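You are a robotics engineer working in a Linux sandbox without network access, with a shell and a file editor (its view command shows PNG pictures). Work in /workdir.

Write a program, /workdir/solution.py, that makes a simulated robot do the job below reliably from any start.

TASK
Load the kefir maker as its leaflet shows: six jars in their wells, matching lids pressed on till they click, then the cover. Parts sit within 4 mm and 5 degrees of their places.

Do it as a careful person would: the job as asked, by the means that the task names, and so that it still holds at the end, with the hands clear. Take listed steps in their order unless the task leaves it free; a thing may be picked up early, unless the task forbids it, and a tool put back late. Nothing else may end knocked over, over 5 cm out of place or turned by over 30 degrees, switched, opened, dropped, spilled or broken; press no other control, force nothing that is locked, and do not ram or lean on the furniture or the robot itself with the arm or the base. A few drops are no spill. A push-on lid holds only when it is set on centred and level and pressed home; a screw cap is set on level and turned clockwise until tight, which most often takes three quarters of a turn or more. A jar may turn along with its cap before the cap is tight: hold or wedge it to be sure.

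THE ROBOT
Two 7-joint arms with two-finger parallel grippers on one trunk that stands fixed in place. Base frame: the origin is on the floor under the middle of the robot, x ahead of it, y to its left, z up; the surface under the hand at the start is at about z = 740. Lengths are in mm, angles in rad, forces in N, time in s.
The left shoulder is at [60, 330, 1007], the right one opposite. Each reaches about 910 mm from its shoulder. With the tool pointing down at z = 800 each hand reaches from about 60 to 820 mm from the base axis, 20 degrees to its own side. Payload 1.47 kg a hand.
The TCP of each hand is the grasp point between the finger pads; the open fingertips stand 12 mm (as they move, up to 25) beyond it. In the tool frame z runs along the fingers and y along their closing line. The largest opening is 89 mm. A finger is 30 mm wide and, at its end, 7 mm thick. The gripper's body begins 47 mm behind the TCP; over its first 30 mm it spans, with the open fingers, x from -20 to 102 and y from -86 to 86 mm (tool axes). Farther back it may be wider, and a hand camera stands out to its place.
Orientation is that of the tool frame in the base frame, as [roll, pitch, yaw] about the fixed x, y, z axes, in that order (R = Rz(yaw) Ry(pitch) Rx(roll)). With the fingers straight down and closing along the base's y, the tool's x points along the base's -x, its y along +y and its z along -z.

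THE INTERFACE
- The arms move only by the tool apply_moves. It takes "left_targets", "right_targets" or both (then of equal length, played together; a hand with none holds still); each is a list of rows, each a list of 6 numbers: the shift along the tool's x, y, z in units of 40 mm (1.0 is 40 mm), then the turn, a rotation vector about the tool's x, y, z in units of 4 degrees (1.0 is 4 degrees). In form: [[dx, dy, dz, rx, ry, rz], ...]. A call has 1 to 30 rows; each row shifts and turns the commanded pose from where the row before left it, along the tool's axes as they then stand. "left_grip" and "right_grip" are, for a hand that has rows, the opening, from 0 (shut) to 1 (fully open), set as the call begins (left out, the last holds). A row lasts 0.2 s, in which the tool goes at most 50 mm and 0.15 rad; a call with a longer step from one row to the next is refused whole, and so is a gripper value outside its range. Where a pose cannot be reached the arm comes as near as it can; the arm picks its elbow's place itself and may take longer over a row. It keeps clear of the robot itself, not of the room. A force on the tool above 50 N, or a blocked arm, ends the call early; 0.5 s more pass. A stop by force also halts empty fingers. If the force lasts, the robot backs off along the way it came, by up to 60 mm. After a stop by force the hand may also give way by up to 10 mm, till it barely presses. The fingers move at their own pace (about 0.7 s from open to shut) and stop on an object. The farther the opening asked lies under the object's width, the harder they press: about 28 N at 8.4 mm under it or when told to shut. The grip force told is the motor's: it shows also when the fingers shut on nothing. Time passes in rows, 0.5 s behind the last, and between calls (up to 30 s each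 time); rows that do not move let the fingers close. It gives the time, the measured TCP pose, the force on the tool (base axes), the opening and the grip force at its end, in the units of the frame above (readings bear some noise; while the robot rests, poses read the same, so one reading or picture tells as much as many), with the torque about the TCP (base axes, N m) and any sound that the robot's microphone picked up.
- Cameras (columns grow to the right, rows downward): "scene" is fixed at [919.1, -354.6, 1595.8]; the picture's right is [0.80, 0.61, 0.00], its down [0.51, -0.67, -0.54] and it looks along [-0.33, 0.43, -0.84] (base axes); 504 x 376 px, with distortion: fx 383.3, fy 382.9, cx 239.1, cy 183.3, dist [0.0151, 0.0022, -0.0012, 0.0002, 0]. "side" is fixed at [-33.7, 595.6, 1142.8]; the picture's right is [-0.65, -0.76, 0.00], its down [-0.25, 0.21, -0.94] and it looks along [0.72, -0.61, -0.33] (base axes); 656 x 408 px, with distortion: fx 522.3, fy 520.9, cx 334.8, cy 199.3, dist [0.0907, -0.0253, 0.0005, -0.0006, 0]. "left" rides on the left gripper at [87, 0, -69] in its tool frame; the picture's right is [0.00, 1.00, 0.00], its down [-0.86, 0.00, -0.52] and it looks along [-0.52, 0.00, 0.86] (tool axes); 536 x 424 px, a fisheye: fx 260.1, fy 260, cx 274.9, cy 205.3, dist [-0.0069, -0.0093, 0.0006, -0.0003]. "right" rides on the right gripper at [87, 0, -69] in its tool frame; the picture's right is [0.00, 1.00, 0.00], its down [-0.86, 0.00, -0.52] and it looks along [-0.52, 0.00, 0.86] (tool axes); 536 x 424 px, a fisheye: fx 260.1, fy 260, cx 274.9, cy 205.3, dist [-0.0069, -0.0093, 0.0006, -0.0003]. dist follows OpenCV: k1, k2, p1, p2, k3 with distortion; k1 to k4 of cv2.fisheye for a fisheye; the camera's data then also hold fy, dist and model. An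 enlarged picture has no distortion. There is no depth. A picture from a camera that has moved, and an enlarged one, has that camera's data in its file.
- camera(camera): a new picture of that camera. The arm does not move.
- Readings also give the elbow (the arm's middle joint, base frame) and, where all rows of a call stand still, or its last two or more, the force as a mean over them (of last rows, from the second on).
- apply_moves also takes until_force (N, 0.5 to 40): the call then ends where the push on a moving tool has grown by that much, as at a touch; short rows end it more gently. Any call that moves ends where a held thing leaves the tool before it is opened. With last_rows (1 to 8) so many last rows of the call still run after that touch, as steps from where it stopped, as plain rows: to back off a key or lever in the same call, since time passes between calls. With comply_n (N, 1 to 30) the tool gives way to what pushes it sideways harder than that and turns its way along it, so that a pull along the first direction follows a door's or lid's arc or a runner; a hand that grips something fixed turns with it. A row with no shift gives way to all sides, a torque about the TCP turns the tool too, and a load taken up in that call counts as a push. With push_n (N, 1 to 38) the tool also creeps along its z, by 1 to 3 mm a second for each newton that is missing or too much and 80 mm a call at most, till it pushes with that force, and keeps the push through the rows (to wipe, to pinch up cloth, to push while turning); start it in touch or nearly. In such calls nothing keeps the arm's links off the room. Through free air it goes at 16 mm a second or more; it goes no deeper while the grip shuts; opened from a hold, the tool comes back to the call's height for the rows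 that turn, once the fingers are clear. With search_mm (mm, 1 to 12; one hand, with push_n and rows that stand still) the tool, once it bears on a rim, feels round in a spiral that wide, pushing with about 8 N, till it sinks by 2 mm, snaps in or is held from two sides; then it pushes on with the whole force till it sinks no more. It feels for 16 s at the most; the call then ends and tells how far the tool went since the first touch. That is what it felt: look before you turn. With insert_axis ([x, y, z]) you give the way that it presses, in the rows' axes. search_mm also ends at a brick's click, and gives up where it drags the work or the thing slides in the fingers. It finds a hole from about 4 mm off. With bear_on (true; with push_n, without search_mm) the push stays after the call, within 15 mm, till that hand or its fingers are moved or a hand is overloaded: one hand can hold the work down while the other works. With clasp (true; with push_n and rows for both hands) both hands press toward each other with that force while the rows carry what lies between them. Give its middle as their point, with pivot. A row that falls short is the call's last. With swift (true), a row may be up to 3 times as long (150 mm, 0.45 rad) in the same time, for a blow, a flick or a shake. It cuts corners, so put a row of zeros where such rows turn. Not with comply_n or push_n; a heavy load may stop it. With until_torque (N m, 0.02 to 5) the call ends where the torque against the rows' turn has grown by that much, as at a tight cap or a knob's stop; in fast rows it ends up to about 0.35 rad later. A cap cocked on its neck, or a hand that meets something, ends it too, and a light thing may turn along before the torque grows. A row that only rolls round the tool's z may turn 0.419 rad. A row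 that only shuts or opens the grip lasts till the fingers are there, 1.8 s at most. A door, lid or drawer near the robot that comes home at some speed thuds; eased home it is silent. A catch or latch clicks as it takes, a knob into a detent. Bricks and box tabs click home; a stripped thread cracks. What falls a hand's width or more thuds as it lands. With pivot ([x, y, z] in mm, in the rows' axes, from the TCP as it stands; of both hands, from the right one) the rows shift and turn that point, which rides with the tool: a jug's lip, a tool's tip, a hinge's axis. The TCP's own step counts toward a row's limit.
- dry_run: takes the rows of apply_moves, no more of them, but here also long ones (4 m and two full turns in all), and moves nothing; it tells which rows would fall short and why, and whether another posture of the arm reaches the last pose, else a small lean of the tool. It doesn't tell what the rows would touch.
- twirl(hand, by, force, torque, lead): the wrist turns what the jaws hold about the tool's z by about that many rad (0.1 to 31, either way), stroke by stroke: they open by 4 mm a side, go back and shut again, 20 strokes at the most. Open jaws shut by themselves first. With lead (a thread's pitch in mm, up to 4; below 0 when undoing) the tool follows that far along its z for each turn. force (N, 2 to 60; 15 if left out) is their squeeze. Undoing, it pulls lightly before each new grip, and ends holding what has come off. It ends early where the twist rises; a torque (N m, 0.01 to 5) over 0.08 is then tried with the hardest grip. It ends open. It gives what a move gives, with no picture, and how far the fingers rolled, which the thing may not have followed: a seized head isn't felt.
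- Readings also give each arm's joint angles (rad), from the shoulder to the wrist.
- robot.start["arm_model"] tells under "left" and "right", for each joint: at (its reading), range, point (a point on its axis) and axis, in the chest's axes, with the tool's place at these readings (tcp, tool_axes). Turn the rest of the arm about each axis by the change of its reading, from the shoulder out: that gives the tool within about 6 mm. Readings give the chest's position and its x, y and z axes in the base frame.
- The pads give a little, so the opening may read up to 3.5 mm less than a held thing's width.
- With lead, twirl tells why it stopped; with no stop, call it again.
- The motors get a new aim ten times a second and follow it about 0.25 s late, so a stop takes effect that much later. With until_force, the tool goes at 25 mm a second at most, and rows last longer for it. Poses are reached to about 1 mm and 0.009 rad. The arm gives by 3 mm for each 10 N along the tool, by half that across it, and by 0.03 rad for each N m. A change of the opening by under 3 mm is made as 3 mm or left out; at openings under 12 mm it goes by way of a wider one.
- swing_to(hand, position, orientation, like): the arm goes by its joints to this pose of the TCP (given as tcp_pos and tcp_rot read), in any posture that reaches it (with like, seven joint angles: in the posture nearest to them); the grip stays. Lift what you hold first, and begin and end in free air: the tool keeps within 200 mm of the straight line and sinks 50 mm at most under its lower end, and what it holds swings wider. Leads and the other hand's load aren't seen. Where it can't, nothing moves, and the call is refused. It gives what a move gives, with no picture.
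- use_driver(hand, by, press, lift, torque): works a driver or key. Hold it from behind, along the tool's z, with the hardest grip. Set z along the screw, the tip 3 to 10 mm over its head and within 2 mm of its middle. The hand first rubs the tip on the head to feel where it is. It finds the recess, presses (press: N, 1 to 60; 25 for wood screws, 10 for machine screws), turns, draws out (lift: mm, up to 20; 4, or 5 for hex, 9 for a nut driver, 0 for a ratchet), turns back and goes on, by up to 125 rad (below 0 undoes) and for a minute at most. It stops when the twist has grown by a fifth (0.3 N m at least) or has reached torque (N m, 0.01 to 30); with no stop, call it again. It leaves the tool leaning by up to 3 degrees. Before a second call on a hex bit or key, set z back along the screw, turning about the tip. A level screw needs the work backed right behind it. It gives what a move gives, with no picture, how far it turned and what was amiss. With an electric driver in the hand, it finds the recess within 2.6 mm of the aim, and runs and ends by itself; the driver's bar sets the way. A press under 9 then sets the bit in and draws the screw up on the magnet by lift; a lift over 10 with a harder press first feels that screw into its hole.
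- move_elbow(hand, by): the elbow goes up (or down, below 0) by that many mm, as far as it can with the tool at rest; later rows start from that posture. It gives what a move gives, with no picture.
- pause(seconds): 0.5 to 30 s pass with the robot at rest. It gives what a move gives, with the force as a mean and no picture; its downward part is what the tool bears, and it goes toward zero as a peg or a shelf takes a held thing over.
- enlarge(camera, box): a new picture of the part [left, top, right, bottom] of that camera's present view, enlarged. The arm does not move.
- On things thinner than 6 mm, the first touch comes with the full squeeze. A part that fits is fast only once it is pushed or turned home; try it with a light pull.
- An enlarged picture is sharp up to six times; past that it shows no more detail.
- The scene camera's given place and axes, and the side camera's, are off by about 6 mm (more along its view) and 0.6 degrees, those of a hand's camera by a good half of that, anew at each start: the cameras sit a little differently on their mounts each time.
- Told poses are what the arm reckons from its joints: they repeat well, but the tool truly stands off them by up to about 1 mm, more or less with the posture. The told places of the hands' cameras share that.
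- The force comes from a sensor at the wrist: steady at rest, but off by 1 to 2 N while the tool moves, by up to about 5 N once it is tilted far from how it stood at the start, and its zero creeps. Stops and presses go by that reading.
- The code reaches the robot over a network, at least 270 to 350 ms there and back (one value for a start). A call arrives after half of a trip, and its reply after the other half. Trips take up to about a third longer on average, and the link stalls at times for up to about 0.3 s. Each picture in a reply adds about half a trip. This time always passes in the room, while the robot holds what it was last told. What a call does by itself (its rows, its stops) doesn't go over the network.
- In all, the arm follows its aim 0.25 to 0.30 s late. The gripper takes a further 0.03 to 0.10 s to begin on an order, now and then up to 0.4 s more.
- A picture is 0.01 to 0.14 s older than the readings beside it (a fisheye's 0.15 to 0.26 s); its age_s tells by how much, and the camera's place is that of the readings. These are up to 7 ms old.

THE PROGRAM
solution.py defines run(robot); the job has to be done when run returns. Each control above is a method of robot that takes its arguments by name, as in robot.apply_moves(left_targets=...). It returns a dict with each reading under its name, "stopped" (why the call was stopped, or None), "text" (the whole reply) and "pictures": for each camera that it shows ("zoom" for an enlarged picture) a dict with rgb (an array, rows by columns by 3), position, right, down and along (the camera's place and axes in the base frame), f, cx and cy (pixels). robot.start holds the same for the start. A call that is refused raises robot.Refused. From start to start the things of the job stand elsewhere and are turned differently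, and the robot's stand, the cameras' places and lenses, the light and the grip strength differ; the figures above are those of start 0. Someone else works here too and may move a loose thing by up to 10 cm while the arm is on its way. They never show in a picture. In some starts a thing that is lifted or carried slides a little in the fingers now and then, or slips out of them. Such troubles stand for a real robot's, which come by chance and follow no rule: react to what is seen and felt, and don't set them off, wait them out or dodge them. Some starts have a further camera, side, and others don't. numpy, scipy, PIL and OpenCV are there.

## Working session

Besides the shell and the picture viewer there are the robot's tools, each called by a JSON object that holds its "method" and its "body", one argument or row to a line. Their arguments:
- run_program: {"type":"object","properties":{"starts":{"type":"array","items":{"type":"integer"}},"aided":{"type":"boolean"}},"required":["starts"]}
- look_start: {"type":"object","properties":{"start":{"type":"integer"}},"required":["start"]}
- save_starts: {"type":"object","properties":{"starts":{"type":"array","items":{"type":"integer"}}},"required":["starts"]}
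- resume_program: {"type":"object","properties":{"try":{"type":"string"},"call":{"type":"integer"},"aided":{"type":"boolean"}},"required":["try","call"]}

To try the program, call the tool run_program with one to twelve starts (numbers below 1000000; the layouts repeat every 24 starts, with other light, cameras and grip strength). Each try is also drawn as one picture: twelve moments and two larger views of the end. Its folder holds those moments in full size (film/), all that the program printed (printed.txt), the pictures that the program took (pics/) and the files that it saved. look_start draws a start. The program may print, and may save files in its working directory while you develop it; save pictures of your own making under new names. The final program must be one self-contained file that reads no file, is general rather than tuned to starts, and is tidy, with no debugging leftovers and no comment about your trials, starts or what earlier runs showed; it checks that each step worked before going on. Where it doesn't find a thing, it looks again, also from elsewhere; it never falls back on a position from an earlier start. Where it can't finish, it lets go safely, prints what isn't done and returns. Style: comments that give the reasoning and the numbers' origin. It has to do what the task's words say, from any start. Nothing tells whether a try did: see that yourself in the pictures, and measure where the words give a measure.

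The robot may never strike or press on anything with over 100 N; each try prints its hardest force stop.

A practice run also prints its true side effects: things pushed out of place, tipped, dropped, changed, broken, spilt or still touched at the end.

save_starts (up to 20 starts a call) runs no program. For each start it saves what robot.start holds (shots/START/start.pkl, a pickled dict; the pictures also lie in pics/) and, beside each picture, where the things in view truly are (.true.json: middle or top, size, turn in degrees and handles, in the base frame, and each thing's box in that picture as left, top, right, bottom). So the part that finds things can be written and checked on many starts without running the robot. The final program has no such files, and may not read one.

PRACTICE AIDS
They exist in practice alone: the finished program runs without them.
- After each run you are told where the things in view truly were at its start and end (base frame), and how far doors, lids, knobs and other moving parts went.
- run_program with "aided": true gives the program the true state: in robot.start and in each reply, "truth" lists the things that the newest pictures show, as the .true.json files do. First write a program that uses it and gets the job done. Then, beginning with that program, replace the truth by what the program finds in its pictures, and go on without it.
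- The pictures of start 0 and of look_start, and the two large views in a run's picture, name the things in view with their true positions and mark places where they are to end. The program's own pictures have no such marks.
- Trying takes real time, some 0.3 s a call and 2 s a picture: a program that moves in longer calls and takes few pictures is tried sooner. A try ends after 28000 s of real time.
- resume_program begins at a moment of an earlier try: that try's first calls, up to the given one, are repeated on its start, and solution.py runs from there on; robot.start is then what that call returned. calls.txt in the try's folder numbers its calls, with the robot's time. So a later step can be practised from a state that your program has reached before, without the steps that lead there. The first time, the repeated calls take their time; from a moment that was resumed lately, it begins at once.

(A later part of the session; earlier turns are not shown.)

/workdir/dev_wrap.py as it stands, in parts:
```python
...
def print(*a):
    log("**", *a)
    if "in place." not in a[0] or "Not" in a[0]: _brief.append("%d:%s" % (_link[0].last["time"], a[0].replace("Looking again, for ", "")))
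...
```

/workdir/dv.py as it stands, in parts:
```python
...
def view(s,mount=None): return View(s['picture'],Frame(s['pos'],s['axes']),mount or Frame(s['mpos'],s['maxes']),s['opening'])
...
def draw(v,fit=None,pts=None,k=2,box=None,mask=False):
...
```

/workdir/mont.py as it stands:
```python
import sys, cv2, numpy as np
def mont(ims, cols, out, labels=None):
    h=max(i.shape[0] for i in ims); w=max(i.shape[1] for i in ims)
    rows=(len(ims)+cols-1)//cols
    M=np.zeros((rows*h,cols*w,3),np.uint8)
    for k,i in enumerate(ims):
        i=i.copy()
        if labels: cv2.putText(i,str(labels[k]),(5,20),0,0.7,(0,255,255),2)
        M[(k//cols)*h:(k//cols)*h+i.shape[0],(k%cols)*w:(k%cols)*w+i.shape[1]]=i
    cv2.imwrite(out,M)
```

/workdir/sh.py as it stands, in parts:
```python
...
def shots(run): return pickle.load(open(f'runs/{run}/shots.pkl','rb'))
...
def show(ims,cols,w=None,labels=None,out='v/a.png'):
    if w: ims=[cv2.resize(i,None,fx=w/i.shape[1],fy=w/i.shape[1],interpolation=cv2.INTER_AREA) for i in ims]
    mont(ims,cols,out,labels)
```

```bash
cd /workdir; cat src/c_arm.py
```

```text
# -------------------------------------------------------------------------------------------------------- arms

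ROW_MM, ROW_RAD = 40.0, np.radians(4.0)     # the units of a row, from the interface
ROW_TURN = 0.14                             # a row may turn 0.15 rad


def tool_axes(yaw, tilt):
    """Fingers down with the camera on the side `yaw`, then swung toward that side by `tilt` (the camera rises)."""
    x = heading(yaw)
    y = np.cross(-UP, x)
    return rotation(y * tilt) @ np.column_stack([x, y, -UP])


class Pose(Frame):
    """A pose of the tool. Its yaw is not wrapped, so a path between two poses turns the way the wrist can."""

    def __init__(self, pos, spin, tilt=0.0):
        super().__init__(pos, tool_axes(spin, tilt))
        self.spin, self.tilt = spin, tilt

    def shifted(self, by):
        return Pose(self.pos + by, self.spin, self.tilt)

    def at_height(self, z):
        return self.shifted(UP * (z - self.pos[2]))

    def toward(self, other, share):
        return Pose(self.pos + share * (other.pos - self.pos), self.spin + share * (other.spin - self.spin),
                    self.tilt + share * (other.tilt - self.tilt))


def holding(kind, foot, spin, tilt):
    """The tool pose that holds an upright part whose foot is at `foot`.

    The pads touch a round part along an upright line. That line runs through the pad's middle when the tool is
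    upright, and ever nearer to its lowest corner as it tilts, where the pad covers most of it.
    """
    tip = tip_length(kind.width)
    cos, sin = np.cos(tilt), np.sin(tilt)
    ahead = tip * sin - PAD_HALF_WIDTH * cos * tilt / np.radians(50.0)
    over = kind.tip_z + tip * cos + PAD_HALF_WIDTH * abs(sin)
    return Pose(foot - ahead * heading(spin) + over * UP, spin, tilt)


class Link:
    """The robot, with its latest readings and what it heard."""

    def __init__(self, robot):
        self.robot = robot
        self.last = robot.start
        self.sounds = []

    def apply(self, **order):
        try:
            self.last = self.robot.apply_moves(**order)
        except self.robot.Refused as refusal:
            raise Trouble(f"a move was refused: {refusal}") from refusal
        if self.last.get("heard"):
            self.sounds.append(str(self.last["heard"]))
        return self.last["stopped"]


class Arm:
    """One arm with its gripper and camera."""

    def __init__(self, link, name):
        self.link, self.name = link, name
        self.side = 1 if name == "left" else -1
        start = link.robot.start
        joints = np.array(start["arm_model"][name]["point"])
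        self.shoulder = np.array(start["chest position"]) + joints[0]
        self.span = np.linalg.norm(joints[3] - joints[0]) + np.linalg.norm(joints[4] - joints[3])
        self.mount = self.tool.inverse() @ camera_frame(start["pictures"][name])
        self.calibrated = False
        self.aim = None
        self.take_aim_from_readings()

    def read(self, what):
        return self.link.last[f"{self.name}_{what}"]

    @property
    def tool(self):
        return Frame(self.read("tcp_pos"), Rotation.from_euler("xyz", self.read("tcp_rot")).as_matrix())

    def outward(self, pos):
        """The direction from the shoulder to a place; with the camera on that side the wrist is in mid-range."""
        return float(np.arctan2(pos[1] - self.shoulder[1], pos[0] - self.shoulder[0]))

    def pose_of(self, frame):
        """The Pose nearest to a frame; the last joint tells which way round the wrist is wound."""
        wound = self.outward(frame.pos) + self.side * self.read("joint angles")[6]
        y = frame.axes[:, 1]
        spin = wound + wrap(np.arctan2(y[0], -y[1]) - wound)
        return Pose(frame.pos, spin, float(np.arcsin(np.clip(frame.axes[2, 0], -1, 1))))

    def take_aim_from_readings(self):
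        self.aim = self.tool

    @property
    def pose(self):
        return self.pose_of(self.aim)

    def slack(self, pose):
        """How much the arm has left to stretch at a pose. The wrist lies 247 mm behind the TCP and 76 mm aside."""
        back = pose.pos - 247.0 * pose.axes[:, 2] - self.shoulder
        along = back @ pose.axes[:, 2]
        return self.span - np.hypot(along, np.sqrt(max(back @ back - along ** 2, 0.0)) - 76.0)

    def steps(self, poses, pace):
        """The frames that the rows pass on the way through the poses, easing in and out of each leg."""
        frames, here = [], self.pose
        for pose in poses:
            swing = np.hypot(pose.spin - here.spin, pose.tilt - here.tilt)
            need = max(np.linalg.norm(pose.pos - here.pos) / pace, swing / ROW_TURN)
            shares = [1.0] if need <= 1 else [0.35, 0.7] + [1.0] * max(0, int(np.ceil(need - 2.1))) + [0.7, 0.35]
            frames += [here.toward(pose, share) for share in np.cumsum(shares) / np.sum(shares)]
            here = pose
        return frames

    def rows(self, frames):
        rows = []
        for before, after in zip([self.aim] + frames, frames):
            step = before.inverse() @ after
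            rows.append([*map(float, step.pos / ROW_MM),
                         *map(float, Rotation.from_matrix(step.axes).as_rotvec() / ROW_RAD)])
        return rows

    def can_follow(self, poses):
        """Ask the robot whether the poses are in reach, one after the other."""
        frames, here = [], self.pose
        for pose in poses:
            count = 1 + int(abs(pose.spin - here.spin) / 0.8)
            frames += [here.toward(pose, (i + 1) / count) for i in range(count)]
            here = pose
        try:
            reply = self.link.robot.dry_run(**{f"{self.name}_targets": self.rows(frames)})
        except self.link.robot.Refused:
            return False
        return "fall short" not in reply["text"]

    def play(self, frames, opening=None, **options):
        """Send rows, 30 to a call; returns why they were stopped, or None."""
        if opening is not None:
            options[f"{self.name}_grip"] = float(opening / MAX_OPENING)
        for first in range(0, len(frames), 30):
            batch = frames[first:first + 30]
            stopped = self.link.apply(**{f"{self.name}_targets": self.rows(batch)}, **options)
            if stopped:
                self.aim = self.stop_on([self.aim] + batch)
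                return stopped
            self.aim = batch[-1]
        return None

    def stop_on(self, frames):
        """After a stop the commanded pose lies on the rows' line, as far along as the tool got."""
        tool = self.tool
        if all(np.allclose(frame.axes, frames[0].axes, atol=0.01) for frame in frames):
            line = unit(frames[-1].pos - frames[0].pos)
            spot = frames[0].pos + line * (line @ (tool.pos - frames[0].pos))
            if np.linalg.norm(spot - tool.pos) < 2.5:
                return Frame(spot, frames[-1].axes)
        return tool

    def move(self, *poses, pace=40.0, opening=None):
        """Go through free air; a last row at rest lets the arm settle before it is read."""
        for way in (poses, poses[-1:]):
            frames = self.steps(way, pace)
            stopped = self.play(frames + frames[-1:], opening)
            if stopped:
                raise Trouble(f"the {self.name} arm stopped: {stopped}")
            if np.linalg.norm(self.read("contact_force")) > 15.0:
                raise Trouble(f"the {self.name} arm met something")
            miss = np.linalg.norm(self.tool.pos - self.aim.pos)
            if miss < 3.0:
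                return
            self.take_aim_from_readings()
        raise Trouble(f"the {self.name} arm fell short by {miss:.0f} mm")

    def feel(self, pose, force, pace=4.0):
        """Go slowly to a pose, but stop at a touch of that force; returns whether it touched."""
        here = self.pose
        count = max(1, int(np.ceil(np.linalg.norm(pose.pos - here.pos) / pace)))
        stopped = self.play([here.toward(pose, (i + 1) / count) for i in range(count)], until_force=force)
        if stopped and "as much as was asked" not in stopped:
            raise Trouble(f"the {self.name} arm stopped: {stopped}")
        return bool(stopped)

    def search(self, force, width):
        """Bear down on what is under the held part and feel round in a spiral till the part sinks in."""
        down = [float(share) for share in -UP @ self.aim.axes]
        self.play([self.aim] * 3, push_n=force, search_mm=width, insert_axis=down)
        self.take_aim_from_readings()

    def wake(self):
        """After a stop: a row at rest, which takes up a stop that is still due and brings fresh readings."""
        self.play([self.aim])

    def grip(self, opening):
        """A row that only works the grip lasts till the fingers are there."""
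        self.play([self.aim], opening)

    def holds(self, kind):
        """The pads give, so the opening may read 3.5 mm under the part's width."""
        return -4.0 < self.read("opening") - kind.width < 2.0 and self.read("grasp_force") > 8.0

    def look(self):
        picture = self.link.robot.camera(camera=self.name)["pictures"][self.name]
        return View(picture, self.tool, self.mount, self.read("opening"))
```

```bash
cd /workdir; cat src/d_job.py
```

```text
# ---------------------------------------------------------------------------------------------------- planning

CLEAR_Z = TABLE + 106.0     # whatever travels keeps over this: a lidded jar in its well ends 92 mm up
SIGHT_BACK = 78.0           # so far short of its seat, a held part doesn't hide the seat from the camera
WRIST_RANGE = 2.15          # how far the tool may spin from the outward direction
TILTS = np.radians([0, 10, 20, 30, 38, 46])     # a tilted tool reaches farther
SPINS = np.radians(np.arange(-210, 211, 7.5))


@dataclass
class Seat:
    """A place in the maker for one part."""
    kind: Kind
    colour: str
    xy: np.ndarray
    filled: bool = False

    def part(self, maker):
        """The part as it stands once it is in this seat."""
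        return Part(self.kind, self.colour, maker @ Frame([*self.xy, self.kind.seat_z]))


@dataclass
class Plan:
    """Which arm takes which part where, and how it stands at either end."""
    cost: float
    arm: Arm
    part: Part
    grasp: Pose
    goal: Part
    drop: Pose


def hover(pose, part):
    """The pose raised till the open fingers are clear of everything."""
    return pose.shifted(UP * max(CLEAR_Z + 4.0 - part.frame.pos[2] - part.kind.tip_z, 40.0))


def carried(pose, part):
    """The pose raised till the held part is clear of everything."""
    return pose.shifted(UP * max(CLEAR_Z - part.frame.pos[2], 16.0))


def sighting(pose, part):
    """From where the camera sees both the held part and its seat. The cover can be seen through."""
    return carried(pose, part).shifted(-heading(pose.spin) * (0.0 if part.kind is COVER else SIGHT_BACK))


class Planner:
    """Chooses grips by the room that they leave round the gripper and by the arm's comfort."""

    def __init__(self, maker, parts, room):
        self.maker, self.parts, self.room = maker, parts, room

    def clearance(self, points, but):
        """The least gap to the maker and the parts. Fingers may skim the deck, whose height is known well."""
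        local = self.maker.inner(points)
        gaps = [np.maximum(box_distance(local[:, :2], BODY_HALF, BODY_CORNER), local[:, 2] - DECK_Z + 7.0)]
        gaps += [part.distance(points) for part in self.parts
                 if apart(part.top, but.top) > 10.0 and apart(part.top, but.top) < 330.0]
        return np.min(gaps)

    def stances(self, arm, part, tilt, spins, picking):
        """(cost, pose) for the spins at which the arm can hold the part where it stands, cheapest first."""
        skin = gripper_points(part.kind.approach if picking else part.kind.release)
        stances = []
        for spin in spins:
            pose = holding(part.kind, part.frame.pos, spin, tilt)
            twist = abs(spin - arm.outward(pose.pos))
            if twist > WRIST_RANGE:
                continue
            slack = min(map(arm.slack, (pose, hover(pose, part), (carried if picking else sighting)(pose, part))))
            if slack < 12.0:
                continue
            points = pose.outer(skin)
            gap = self.clearance(points, part)
            if gap < 2.5:
                continue
            cost = 0.3 * max(14.0 - gap, 0.0) ** 2 + 0.2 * max(50.0 - slack, 0.0) + 2.0 * twist
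            if picking:     # things that the job doesn't know may stand near: prefer room that was seen empty
                low = points[points[:, 2] < TABLE + 130.0]
                cost += 60.0 * np.mean(~self.room.empty(low))
            stances.append((cost, pose))
        return sorted(stances, key=lambda stance: stance[0])

    def plans(self, arms, parts, goals):
        """For each arm, tilt, part and goal the best pair of stances; the same tilt at both keeps the part upright."""
        plans = []
        for arm, tilt, part in product(arms, TILTS, parts):
            grasps = self.stances(arm, part, tilt, SPINS, picking=True)
            for goal in goals if grasps else []:
                if part.kind is COVER:      # the only part whose yaw matters; either way round fits
                    swing = wrap(goal.frame.yaw - part.frame.yaw, np.pi) + np.pi * np.arange(-1, 2)
                    pairs = [(grasp, drop) for grasp in grasps
                             for drop in self.stances(arm, goal, tilt, grasp[1].spin + swing, picking=False)]
                else:
                    pairs = product(grasps, self.stances(arm, goal, tilt, SPINS, picking=False))
                options = [Plan(a + b + 3.0 * abs(drop.spin - grasp.spin) + 30.0 * tilt, arm, part, grasp, goal, drop)
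                           for (a, grasp), (b, drop) in pairs]
                plans += sorted(options, key=lambda plan: plan.cost)[:1]
        return sorted(plans, key=lambda plan: plan.cost)


# --------------------------------------------------------------------------------------------------------- job

NADIR = np.radians(30.0)    # at this tilt the hand's camera looks straight down
SURVEY = [(400.0, 250.0), (620.0, 230.0), (500.0, 30.0)]    # for the left hand; between them they see its half
TOUCH, PUSH, SNAP = 6.0, 12.0, 26.0     # to feel, to seat a jar or the cover, and for a lid, which snaps at 20 N
MAX_TROUBLES = 14


class Job:
    def __init__(self, robot):
        self.link = Link(robot)
        self.arms = [Arm(self.link, name) for name in HANDS]
        self.out = list(self.arms)      # the arms that are over the table
        self.seats = [Seat(kind, colour, xy) for kind in (JAR, LID) for colour, xy in WELLS]
        self.seats.append(Seat(COVER, "green", np.zeros(2)))
        self.maker = self.room = None
        self.loose = []
        self.in_hand = None             # the plan whose part is in the fingers

    @property
    def open_seats(self):
        return [seat for seat in self.seats if not seat.filled]

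    @property
    def seated(self):
        return [seat.part(self.maker) for seat in self.seats if seat.filled]

    def work(self):
        troubles, in_doubt = 0, True
        while self.open_seats and troubles < MAX_TROUBLES:
            try:
                if in_doubt:
                    self.empty_hands()
                    self.take_stock(troubles)
                    in_doubt = False
                else:
                    self.load_next()
            except Trouble as trouble:
                print(f"Looking again, for {trouble}.")
                troubles, in_doubt = troubles + 1, True

    # Only one arm is over the table at a time.

    def way_to(self, arm, pose):
        """Up, across and down to a pose, with empty fingers."""
        top = max(arm.pose.pos[2], TABLE + 150.0)
        if pose.pos[2] > top:
            return [arm.pose.at_height(top), pose]
        return [arm.pose.at_height(top), pose.at_height(min(top, pose.pos[2] + 60.0)), pose]

    def park(self, arm):
        aside = Pose([400.0, arm.side * 450.0, TABLE + 310.0], -arm.side * 0.3, 0.3)
        arm.move(arm.pose.at_height(max(arm.pose.pos[2], TABLE + 210.0)), aside)
        self.out.remove(arm)

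    def go(self, arm, pose, opening=MAX_OPENING):
        for other in [other for other in self.out if other is not arm]:
            self.park(other)
        self.out = [arm]
        arm.move(*self.way_to(arm, pose), opening=opening)

    def look_from(self, arm, pos, spin=None, tilt=NADIR):
        """A picture from a place, or from as near to it as the arm gets."""
        outward = arm.outward(pos)
        pose = Pose(pos, outward if spin is None else spin, tilt)
        while arm.slack(pose) < 25.0:
            pose = pose.shifted(-10.0 * heading(outward))
        self.go(arm, pose)
        return arm.look()

    # Taking stock

    def take_stock(self, attempt):
        """Look over the whole table, from other places at each attempt, and find everything anew."""
        aside = 40.0 * heading(2.4 * attempt) * (attempt > 0)
        arms = sorted(self.arms, key=lambda arm: (arm not in self.out, arm.side))
        views = {arm: [self.look_from(arm, aside + [x, arm.side * y, TABLE + 300.0], spin=0.0) for x, y in SURVEY]
                 for arm in arms}
        survey = [view for arm in arms for view in views[arm]]
        maker = spot_maker(survey)
        for arm in reversed(arms):
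            if not arm.calibrated:
                self.calibrate(arm, views[arm], maker)
        maker = fit_maker(survey, maker, [], 10.0)
        if maker is None:
            raise Trouble("the maker's deck doesn't show well")
        self.maker = self.face_label(maker, survey)
        self.room = Room(survey)
        self.check_seats(survey)
        self.loose = find_parts(survey, self.maker, Counter((seat.kind, seat.colour) for seat in self.open_seats))

    def calibrate(self, arm, survey, maker):
        """Close views of the deck with the hand spun far either way fix the camera's mount, as do the far ones."""
        outward = arm.outward(maker.pos)
        close = [self.look_from(arm, maker.pos + UP * height, outward + spin, 0.0)
                 for spin, height in ((-1.8, 160.0), (0.0, 200.0), (1.8, 160.0))]
        arm.mount, arm.calibrated = fit_mount(close + survey, maker), True
        for view in survey:
            view.mount = arm.mount

    def face_label(self, maker, survey):
        """The maker's frame with the label toward -y. Nobody turns it round, so that is looked for only once."""
        flipped = Frame(maker.pos, maker.axes @ turn(np.pi))
        if self.maker is not None:
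            return maker if abs(wrap(maker.yaw - self.maker.yaw)) < np.pi / 2 else flipped
        posts = [(arm, maker.outer([along, side * 200.0, 190.0]))
                 for arm in self.arms for side in (-1, 1) for along in (0.0, 60.0, -60.0)]
        posts.sort(key=lambda post: apart(post[1], [420.0, post[0].side * 150.0]) + 150.0 * (post[0] not in self.out))
        for arm, pos in posts[:6]:
            side = label_side([self.look_from(arm, pos - 40.0 * heading(arm.outward(pos)))], maker)
            if side:
                return maker if side < 0 else flipped
        raise Trouble("the maker's label is not to be seen")

    def check_seats(self, views):
        """A jar counts as loaded if it is seen in its well; a lid, if it was pressed on and is still there."""
        for jar, lid in zip(self.seats[:6], self.seats[6:12]):
            lid.filled = lid.filled and spot_top(views, lid.part(self.maker), 4.0)[1] > 0.4
            jar.filled = lid.filled or spot_top(views, jar.part(self.maker), 4.0)[1] > FOUND

    # Loading

    def load_next(self):
        """The leaflet's next step. Within a step (two jars of a colour, or all the lids) the order is free."""
        first = self.open_seats[0]
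        seats = [seat for seat in self.open_seats if (seat.kind, seat.colour) == (first.kind, first.colour)]
        parts = [part for part in self.loose if (part.kind, part.colour) == (first.kind, first.colour)]
        if not parts:
            raise Trouble(f"no {first.part(self.maker)} is in sight")
        goals = [seat.part(self.maker) for seat in seats]
        plan = self.choose(parts, goals)
        seat = seats[goals.index(plan.goal)]
        held = self.pick(plan)
        self.place(plan, held)
        self.loose.remove(plan.part)
        seat.filled = True
        print(f"The {plan.part} is in place.")

    def choose(self, parts, goals):
        """The cheapest plan that the robot agrees it can follow. A change of arms costs a little."""
        plans = Planner(self.maker, self.loose + self.seated, self.room).plans(self.arms, parts, goals)
        for plan in sorted(plans, key=lambda plan: plan.cost + 6.0 * (plan.arm not in self.out))[:10]:
            way = self.way_to(plan.arm, hover(plan.grasp, plan.part))
            way += [plan.grasp, carried(plan.grasp, plan.part), sighting(plan.drop, plan.goal), plan.drop]
            if plan.arm.can_follow(way):
                return plan
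        raise Trouble(f"no hand can bring a {parts[0]} to its place")

    def pick(self, plan):
        """Grip the part; returns its frame in the tool's. It is looked for from above, and again between the
        open fingers, for someone may move it meanwhile."""
        arm, part, kind = plan.arm, plan.part, plan.part.kind
        self.go(arm, hover(plan.grasp, part), kind.approach)
        part = measure([arm.look()], part, 12.0)
        if part is None:
            raise Trouble(f"the {plan.part} is not where it was")
        plan.grasp = holding(kind, part.frame.pos, plan.grasp.spin, plan.grasp.tilt)
        if apart(plan.grasp.pos, arm.aim.pos) > 3.0:
            arm.move(hover(plan.grasp, part))
        if arm.feel(plan.grasp, TOUCH, pace=5.0):
            raise Trouble(f"the fingers met something on their way to the {part}")
        part = measure([arm.look()], part, 5.0)
        if part is None:
            raise Trouble(f"the {plan.part} is not between the fingers")
        self.in_hand = plan
        arm.grip(0.0)
        if not arm.holds(kind):
            raise Trouble(f"the grip on the {part} failed")
        held = arm.tool.inverse() @ part.frame
        held.pos[1] = 0.0       # the fingers centre it
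        return held

    def sight(self, view, goal, held):
        """The seat as this view shows it. A lid goes by its jar's top, since the jar has play in its well."""
        maker = fit_maker([view], self.maker, self.seated + ([] if goal.kind is COVER else [held]), 6.0)
        if maker is None:
            raise Trouble("the maker is not where it was")
        goal = Part(goal.kind, goal.colour, maker @ self.maker.inverse() @ goal.frame)
        self.maker = Frame([*maker.pos[:2], TABLE], maker.axes)
        if goal.kind is not LID:
            return goal
        below = UP * (LID.seat_z - JAR.seat_z)
        jar = measure([view], Part(JAR, goal.colour, Frame(goal.frame.pos - below)), 4.0)
        if jar is None:
            raise Trouble(f"the {goal.colour} jar doesn't show in its well")
        return Part(LID, goal.colour, Frame(jar.frame.pos + below))

    def place(self, plan, held):
        """Carry the part to its seat, measure both in one picture, set it in, let go and look that it is there."""
        arm, kind = plan.arm, plan.part.kind
        arm.move(carried(plan.grasp, plan.part), sighting(plan.drop, plan.goal), pace=30.0)
        view = arm.look()
        part = measure_held(view, Part(kind, plan.part.colour, view.tool @ held))
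        if part is None or not arm.holds(kind):
            raise Trouble(f"the {plan.part} is no longer well in the fingers")
        goal = self.sight(view, plan.goal, part)
        held = view.tool.inverse() @ part.frame
        lean = np.arcsin(part.frame.axes[:, 2] @ heading(plan.drop.spin))
        askew = wrap(goal.frame.yaw - part.frame.yaw, np.pi) if kind is COVER else 0.0
        pose = Pose(plan.drop.pos, plan.drop.spin + askew, plan.drop.tilt + lean * (abs(lean) > 0.025))
        pose = pose.shifted(goal.frame.pos - (pose @ held).pos)
        arm.move(carried(pose, goal), pose.shifted(UP * (kind.entry + 6.0)), pace=25.0)
        pose = pose.shifted((goal.frame.pos - (arm.tool @ held).pos) * [1, 1, 0])
        arm.move(pose.shifted(UP * (kind.entry + 5.0)))
        self.insert(arm, pose, goal)
        self.let_go(arm, goal)
        seen = measure([arm.look()], goal, 6.0)
        if seen is None or apart(seen.top, goal.top) > 3.5 or abs(wrap(seen.frame.yaw - goal.frame.yaw)) > 0.06:
            raise Trouble(f"the {goal} doesn't sit right")

    def insert(self, arm, pose, goal):
        """Lower the part by feel to the pose at which it is home. If it lands on a rim, feel round for the way in."""
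        def high():
            return arm.tool.pos[2] - pose.pos[2]

        self.link.sounds.clear()
        if not arm.feel(pose.shifted(-UP * 8.0), TOUCH, pace=4.0):
            raise Trouble(f"the {goal} met no seat")
        if high() > 4.0:
            arm.search(PUSH, 4.0)
        if high() > 4.0 and goal.kind is not LID:
            arm.feel(arm.pose.shifted(-UP * 45.0), PUSH, pace=3.0)
        if high() > 4.0:
            raise Trouble(f"the {goal} doesn't go in")
        for force in (SNAP, SNAP + 10.0) if goal.kind is LID else ():
            if not any("snap" in sound for sound in self.link.sounds):
                arm.feel(arm.pose.shifted(-UP * 30.0), force, pace=2.0)

    def let_go(self, arm, part):
        arm.grip(part.kind.release)
        self.in_hand = None
        arm.move(hover(arm.pose, part).shifted(UP * 20.0), pace=25.0)

    def empty_hands(self):
        """Set a held part back where it was taken, and draw the open fingers straight up."""
        plan, self.in_hand = self.in_hand, None
        for arm in self.out:
            arm.wake()
            if plan and plan.arm is arm and arm.read("opening") > 10.0:
                above = carried(plan.grasp, plan.part).shifted(UP * 15.0)
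                arm.move(arm.pose.at_height(max(above.pos[2], arm.pose.pos[2])), above, pace=25.0)
                arm.feel(plan.grasp.shifted(-UP * 8.0), TOUCH, pace=5.0)
                arm.grip(plan.part.kind.approach)
            if arm.pose.pos[2] < TABLE + 170.0:
                arm.move(arm.pose.at_height(TABLE + 170.0), pace=25.0)

    def finish(self):
        """Leave the hands empty and clear, and say what is left undone."""
        try:
            self.empty_hands()
            for arm in list(self.out):
                self.park(arm)
        except Trouble as trouble:
            print(f"The hands may not be clear, for {trouble}.")
        undone = [f"{seat.colour} {seat.kind.name}" for seat in self.open_seats]
        print("Not in place: " + ", ".join(undone) if undone else "The kefir maker is loaded and covered.")


def run(robot):
    job = Job(robot)
    try:
        job.work()
    finally:
        job.finish()
```

```bash
cd /workdir; cat dv.py sh.py tr.py; ls runs runs/013_start36; awk '$1>270 && $1<420' runs/013_start36/log.txt | sed 's/stopped in row.*as much as was asked.*/TOUCH/' | cut -c1-250 | head -90
```

```text
from core import *
from sh import *
import time
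np.set_printoptions(precision=2,suppress=True,linewidth=190)
def view(s,mount=None): return View(s['picture'],Frame(s['pos'],s['axes']),mount or Frame(s['mpos'],s['maxes']),s['opening'])
def tframe(t): return Frame(t['centre'][:2]+[t['foot_top_z'][0]],turn(np.radians(t['yaw'])))
def things(S):
    T={}
    for s in S:
        for t in s['truth'] or []: T[(t['name'],tuple(t['centre']))]=t
    return list(T.values())
def draw(v,fit=None,pts=None,k=2,box=None,mask=False):
    im=v.lens['rgb'][:,:,::-1].copy()
    if mask: im[v.clear<.5]=im[v.clear<.5]//2+np.uint8([100,0,0])
    im=cv2.resize(im,None,fx=k,fy=k,interpolation=cv2.INTER_CUBIC)
    P=lambda p:tuple(int(x) for x in np.round(((p+.5)*k-.5)*16))
    if fit is not None:
        for m in getattr(fit,'marks',[]):
            if m[0] is v:
                for e,t in zip(m[2],m[4]): cv2.circle(im,P(e),16,(0,int(255*t),255-int(255*t)),-1,cv2.LINE_AA,4)
    if pts is not None:
        for p in v.project(pts): cv2.circle(im,P(p),12,(255,0,0),-1,cv2.LINE_AA,4)
    if box is not None:
        c,h=box; c=np.clip(c,h,np.array(v.clear.shape[::-1])-h); im=im[int((c[1]-h)*k):int((c[1]-h)*k)+int(2*h*k),int((c[0]-h)*k):int((c[0]-h)*k)+int(2*h*k)]
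    return im
_pix=View.pixel; _clr=View.clear_of_gripper
def _pixel(self,P):
    if self.lens.get('model')=='fisheye': return _pix(self,P)
    l=self.lens; return np.stack([l['cx']+l['f']*P[...,0]/P[...,2],l['cy']+l['f']*P[...,1]/P[...,2]],-1)
def _clear(self,o):
    if self.lens.get('model')=='fisheye': return _clr(self,o)
    return cv2.erode(np.ones(self.rgb.shape[:2],np.uint8),np.ones((9,9),np.uint8),borderValue=0).astype(np.float32)
View.pixel=_pixel; View.clear_of_gripper=_clear
import pickle,cv2,numpy as np
from mont import mont
def shots(run): return pickle.load(open(f'runs/{run}/shots.pkl','rb'))
def bgr(s): return s['picture']['rgb'][:,:,::-1].copy()
def show(ims,cols,w=None,labels=None,out='v/a.png'):
    if w: ims=[cv2.resize(i,None,fx=w/i.shape[1],fy=w/i.shape[1],interpolation=cv2.INTER_AREA) for i in ims]
    mont(ims,cols,out,labels)
import json,glob,pickle
def truth(s):
    T={}
    for f in sorted(glob.glob(f'shots/{s}/pics/*.true.json')):
        for t in json.load(open(f))['things']:
            T[(t['name'],tuple(t['centre']))]=t
    return list(T.values())
def start(s): return pickle.load(open(f'shots/{s}/start.pkl','rb'))
runs:
003_start1
004_start0
005_start0
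006_start0
007_start0
008_start0
009_start0
010_start0
011_start1
011_start4
011_start7
012_start24
012_start25
012_start26
012_start27
012_start28
012_start29
012_start30
012_start31
012_start32
012_start33
012_start34
012_start35
013_start36
013_start37

runs/013_start36:
calls.txt
film
film.png
log.txt
pics
printed.txt
shots.pkl
solution.py
 273.1 shot 40 pick
 273.1 measure [yellow jar[ 474. -330.  740.], 12.00] => yellow jar[ 474.4 -330.4  740. ]
 277.4     r {'until_force': 6.0} [ 473.9 -330.6  806. ] F [0.2, -0.2, 0.2] op 76.0 0.1  
 277.4 shot 41 pick
 277.4 measure [yellow jar[ 474.4 -330.4  740. ], 5.00] => yellow jar[ 473.6 -330.3  740. ]
 279.9     r {'right_grip': 0.0} [ 474.1 -330.6  806.2] F [0.4, 0.2, 0.4] op 51.2 27.9  
 283.8 shot 42 place
 283.8 measure_held [yellow jar[ 572.9 -186.8  846. ]] => yellow jar[ 572.9 -187.3  846. ]
 283.8 fit_maker [F[590.7 -59.5 740. ]/-88.5, 6.00] => F[590.3 -59.4 740.5]/-88.1
 283.8 sight [yellow jar[ 628.6 -130.5  758. ], yellow jar[ 572.9 -187.3  846. ]] => yellow jar[ 628.7 -130.1  758.5]
 288.7 insert P[ 629.5 -128.7  824.7]/45/0
 292.3     r {'until_force': 6.0} [ 629.4 -128.7  824.3] F [-0.2, -0.3, -1.5] op 51.2 28.1  TOUCH
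 292.3 inserted [-0.1 -0.  -0.4]
 295.6 shot 43 place
 295.6 measure [yellow jar[ 628.7 -130.1  758.5], 6.00] => yellow jar[ 629.7 -129.3  758.5]
 295.6 ** The yellow jar is in place.
 295.6 choose  => plan 8 right pink lid[432. 110. 740.] P[432.  110.  765.2]/45/0 -> pink lid[551.9  11.4 817. ] P[551.9  11.4 842.2]/45/0
 301.5 shot 44 pick
 301.5 measure [pink lid[432. 110. 740.], 12.00] => pink lid[432.7 110.4 740. ]
 307.3     r {'until_force': 6.0} [432.5 110.4 764.5] F [-0.3, 0.2, 0.2] op 73.6 0.0  
 307.3 shot 45 pick
 307.3 measure [pink lid[432.7 110.4 740. ], 5.00] => pink lid[432.6 110.  740. ]
 309.9     r {'right_grip': 0.0} [432.7 110.1 764.7] F [-0.3, 0.3, 0.2] op 54.1 28.2  
 313.8 shot 46 place
 313.8 measure_held [pink lid[496.  -44.8 845.5]] => pink lid[496.1 -44.9 845.5]
 313.8 fit_maker [F[590.3 -59.4 740. ]/-88.1, 6.00] => F[590.6 -59.4 740.4]/-88.3
 313.8 measure [pink jar[552.5  11.5 758.4], 4.00] => pink jar[553.2  12.3 758.4]
 313.8 sight [pink lid[551.9  11.4 817. ], pink lid[496.1 -44.9 845.5]] => pink lid[553.2  12.3 817.4]
 318.1 insert P[553.9  13.1 842.1]/45/0
 320.3     r {'until_force': 6.0} [553.7  12.7 843.1] F [0.1, 0.3, 0.6] op 54.1 28.2  TOUCH
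 324.2     r {'until_force': 26.0} [555.7  14.9 828. ] F [-2.2, -2.9, 22.4] op 52.8 24.5 snap 
 324.2 inserted [  1.8   1.8 -14.1]
 328.4 shot 47 place
 328.4 measure [pink lid[553.2  12.3 817.4], 6.00] => pink lid[553.1  12.7 817.4]
 328.4 ** The pink lid is in place.
 328.4 choose  => plan 13 right pink lid[572. 156. 740.] P[571.2 155.5 767.5]/30/10 -> pink lid[624.5  13.6 817. ] P[623.9  13.  844.5]/45/10
 332.4 shot 48 pick
 332.4 measure [pink lid[572. 156. 740.], 12.00] => pink lid[572.  156.1 740. ]
 338.2     r {'until_force': 6.0} [571.3 155.9 767.2] F [-0.2, 0.5, 0.6] op 73.6 0.1  
 338.2 shot 49 pick
 338.2 measure [pink lid[572.  156.1 740. ], 5.00] => pink lid[571.4 156.  740. ]
 340.8     r {'right_grip': 0.0} [571.8 155.4 767.2] F [-0.6, 0.3, 0.5] op 53.1 28.2  
 345.0 shot 50 place
 345.0 measure_held [pink lid[569.4 -42.6 845.9]] => pink lid[569.4 -42.9 845.9]
 345.0 fit_maker [F[590.6 -59.4 740. ]/-88.3, 6.00] => F[591.5 -59.1 740.1]/-88.5
 345.0 measure [pink jar[625.6  13.9 758.1], 4.00] => pink jar[626.2  13.9 758.1]
 345.0 sight [pink lid[624.5  13.6 817. ], pink lid[569.4 -42.9 845.9]] => pink lid[626.2  13.9 817.1]
 349.3 insert P[625.8  14.6 844.3]/45/10
 351.7     r {'until_force': 6.0} [626.4  14.1 845.1] F [-1.0, 0.0, 1.2] op 53.1 28.1  TOUCH
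 354.6     r {'until_force': 26.0} [626.7  14.2 843.3] F [-0.8, -0.5, -0.5] op 53.1 27.5 snap TOUCH
 354.6 inserted [ 0.9 -0.4 -1. ]
 357.9 shot 51 place
 357.9 measure [pink lid[626.2  13.9 817.1], 6.00] => pink lid[626.1  13.8 817.1]
 357.9 ** The pink lid is in place.
 357.9 choose  => plan 22 right white lid[748. -70. 740.] P[746.3 -71.  769. ]/30/20 -> white lid[627.5 -58.1 817. ] P[626.3 -59.7 846. ]/53/20
 362.5 shot 52 pick
 362.5 measure [white lid[748. -70. 740.], 12.00] => white lid[747.7 -70.6 740. ]
 368.3     r {'until_force': 6.0} [746.3 -71.9 768.6] F [-0.2, 0.3, 0.5] op 74.4 0.1  
 368.3 shot 53 pick
 368.3 measure [white lid[747.7 -70.6 740. ], 5.00] => white lid[747.6 -71.  740. ]
 370.9     r {'right_grip': 0.0} [746.4 -71.9 768.4] F [0.2, 0.6, 0.5] op 54.4 27.7  
 374.7 shot 54 place
 374.7 measure_held [white lid[ 579.3 -119.9  845.3]] => white lid[ 579.2 -119.9  845.3]
 374.7 fit_maker [F[591.5 -59.1 740. ]/-88.5, 6.00] => F[590.7 -58.8 740.5]/-88.5
 374.7 measure [white jar[626.7 -57.9 758.5], 4.00] => white jar[625.8 -57.2 758.5]
 374.7 sight [white lid[627.5 -58.1 817. ], white lid[ 579.2 -119.9  845.3]] => white lid[625.8 -57.2 817.5]
 379.1 insert P[625.3 -58.  845.9]/53/20
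 381.3     r {'until_force': 6.0} [625.6 -58.  846.9] F [-0.5, -0.2, 1.2] op 54.4 27.7  TOUCH
 385.2     r {'until_force': 26.0} [628.3 -55.6 830.3] F [-0.9, -1.3, 19.1] op 54.1 26.7  
 389.1     r {'until_force': 36.0} [628.3 -55.8 821.2] F [-1.6, -1.1, 2.4] op 53.6 26.0 snap stopped in row 15 (right hand): the force on the tool passed its limit at 53 N (the readings are from after the stop); the commanded pose is now the measured
 389.1 ** Looking again, for the right arm stopped: stopped in row 15 (right hand): the force on the tool passed its limit at 53 N (the readings are from after the stop); the commanded pose is now the measured one.
 398.4     r {'until_force': 6.0} [747.6 -70.8 803.6] F [0.2, -0.1, -1.2] op 53.6 25.1  TOUCH
 406.2 shot 55 take_stock
 409.9 shot 56 take_stock
 413.4 shot 57 take_stock
```

View /workdir/start0/pics/000_scene.png

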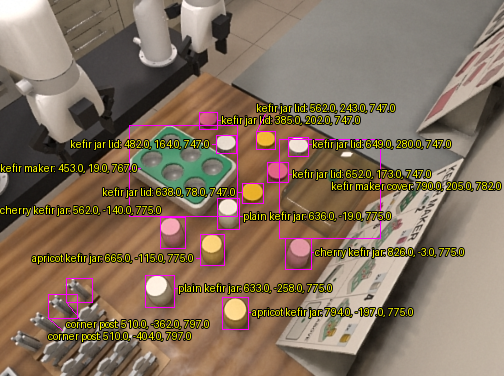

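```bash
cd /workdir; grep -n -B12 -A8 "doesn't go in" runs/013_start37/log.txt | sed 's/stopped in row.*as much as was asked.*/TOUCH/' | cut -c1-250 | head -40; python3 - <<'E'
from dv import *
S=shots('013_start37')
import re
for i,s in enumerate(S):
    if s['tag']=='place' and s['time']>290:
        print(i,s['time'],s['pos'],s['opening'],[(t['name'],t['centre'],t.get('foot_top_z'),{k:v for k,v in t.items() if k not in('name','centre','foot_top_z','box','size','boxes')}) for t in s['truth'] if 'lid' in t['name'] and t['centre'][2]>760])
E
```

```text
124- 263.8     r {'until_force': 6.0} [594.7 207.  767.9] F [-0.4, 0.3, 0.0] op 73.9 0.0  
125- 263.8 shot 38 pick
126- 263.8 measure [pink lid[597.1 208.  740. ], 5.00] => pink lid[597.1 207.8 740. ]
127- 266.1     r {'right_grip': 0.0} [594.7 207.  768.4] F [-0.2, 0.3, 0.1] op 53.1 27.3  
128- 270.6 shot 39 place
129- 270.6 measure_held [pink lid[513.2 -44.8 845.5]] => pink lid[514.  -44.  851.6] lean 3.2
130- 270.6 fit_maker [F[528.  -59.1 740. ]/-93.1, 6.00] => F[527.6 -60.  740.2]/-93.2
131- 270.6 measure [pink jar[567.6   9.9 758.2], 4.00] => pink jar[567.    9.7 758.2]
132- 270.6 sight [pink lid[567.9  10.8 817. ], pink lid[514.  -44.  851.6] lean 3.2] => pink lid[567.    9.7 817.2]
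133- 274.7 insert P[563.5   6.2 839.3]/45/23
134- 276.6     r {'until_force': 6.0} [564.2   6.9 847.8] F [-0.1, 0.7, 0.1] op 53.1 27.5  TOUCH
135- 294.3     r {'push_n': 12.0, 'search_mm': 4.0} [569.    9.4 843.3] F [-5.5, 1.5, 8.9] op 53.1 27.2  
136: 294.3 ** Looking again, for the pink lid doesn't go in.
137- 306.8     r {'until_force': 6.0} [595.7 206.9 765.4] F [-0.4, 0.2, 1.1] op 53.1 27.2  TOUCH
138- 315.3 shot 40 take_stock
139- 318.9 shot 41 take_stock
140- 322.4 shot 42 take_stock
141- 331.1 shot 43 take_stock
142- 334.7 shot 44 take_stock
143- 338.2 shot 45 take_stock
144- 338.2 spot_maker [] => F[528. -60. 740.]/87.0
```

```bash
cd /workdir; python3 - <<'E'
from dv import *
S=shots('013_start37')
for i in (38,39):
    s=S[i]
    print(i,s['time'],s['pos'],s['opening'])
    for t in s['truth'] or []:
        if 'lid' in t['name'] or 'cherry' in t['name']: print('  ',t)
ims=[draw(view(S[i]),k=2) for i in (38,39)]
show(ims,2,w=900)
E
```

```text
38 263.8 [594.7 207.  767.9] 73.9
   {'name': 'cherry kefir jar', 'centre': [568.0, 11.0, 793.0], 'size': [52.0, 52.0, 71.0], 'yaw': 84.0, 'tilt': 0, 'foot_top_z': [758.0, 829.0]}
   {'name': 'cherry kefir jar', 'centre': [496.0, 15.0, 793.0], 'size': [52.0, 52.0, 71.0], 'yaw': 127.0, 'tilt': 0, 'foot_top_z': [758.0, 829.0]}
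   {'name': 'kefir jar lid', 'centre': [598.0, 208.0, 747.0], 'size': [54.0, 54.0, 15.0], 'yaw': 92.0, 'tilt': 0, 'foot_top_z': [740.0, 755.0]}
   {'name': 'kefir jar lid', 'centre': [585.0, 308.0, 747.0], 'size': [54.0, 54.0, 15.0], 'yaw': -161.0, 'tilt': 0, 'foot_top_z': [740.0, 755.0]}
   {'name': 'kefir jar lid', 'centre': [723.0, -37.0, 747.0], 'size': [54.0, 54.0, 15.0], 'yaw': 36.0, 'tilt': 0, 'foot_top_z': [740.0, 755.0]}
   {'name': 'kefir jar lid', 'centre': [463.0, 176.0, 747.0], 'size': [54.0, 54.0, 15.0], 'yaw': 164.0, 'tilt': 0, 'foot_top_z': [740.0, 755.0]}
   {'name': 'kefir jar lid', 'centre': [370.0, 184.0, 747.0], 'size': [54.0, 54.0, 15.0], 'yaw': -173.0, 'tilt': 0, 'foot_top_z': [740.0, 755.0]}
   {'name': 'kefir jar lid', 'centre': [580.0, 128.0, 747.0], 'size': [54.0, 54.0, 15.0], 'yaw': 76.0, 'tilt': 0, 'foot_top_z': [740.0, 755.0]}
39 270.6 [511.7 -46.4 873.9] 53.1
   {'name': 'cherry kefir jar', 'centre': [568.0, 11.0, 793.0], 'size': [52.0, 52.0, 71.0], 'yaw': 84.0, 'tilt': 0, 'foot_top_z': [758.0, 829.0]}
   {'name': 'cherry kefir jar', 'centre': [496.0, 15.0, 793.0], 'size': [52.0, 52.0, 71.0], 'yaw': 127.0, 'tilt': 0, 'foot_top_z': [758.0, 829.0]}
   {'name': 'kefir jar lid', 'centre': [513.0, -45.0, 857.0], 'size': [54.0, 54.0, 15.0], 'yaw': 91.0, 'tilt': 2, 'foot_top_z': [848.0, 866.0]}
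   {'name': 'kefir jar lid', 'centre': [585.0, 308.0, 747.0], 'size': [54.0, 54.0, 15.0], 'yaw': -161.0, 'tilt': 0, 'foot_top_z': [740.0, 755.0]}
   {'name': 'kefir jar lid', 'centre': [723.0, -37.0, 747.0], 'size': [54.0, 54.0, 15.0], 'yaw': 36.0, 'tilt': 0, 'foot_top_z': [740.0, 755.0]}
   {'name': 'kefir jar lid', 'centre': [463.0, 176.0, 747.0], 'size': [54.0, 54.0, 15.0], 'yaw': 164.0, 'tilt': 0, 'foot_top_z': [740.0, 755.0]}
   {'name': 'kefir jar lid', 'centre': [370.0, 184.0, 747.0], 'size': [54.0, 54.0, 15.0], 'yaw': -173.0, 'tilt': 0, 'foot_top_z': [740.0, 755.0]}
   {'name': 'kefir jar lid', 'centre': [580.0, 128.0, 747.0], 'size': [54.0, 54.0, 15.0], 'yaw': 76.0, 'tilt': 0, 'foot_top_z': [740.0, 755.0]}
```

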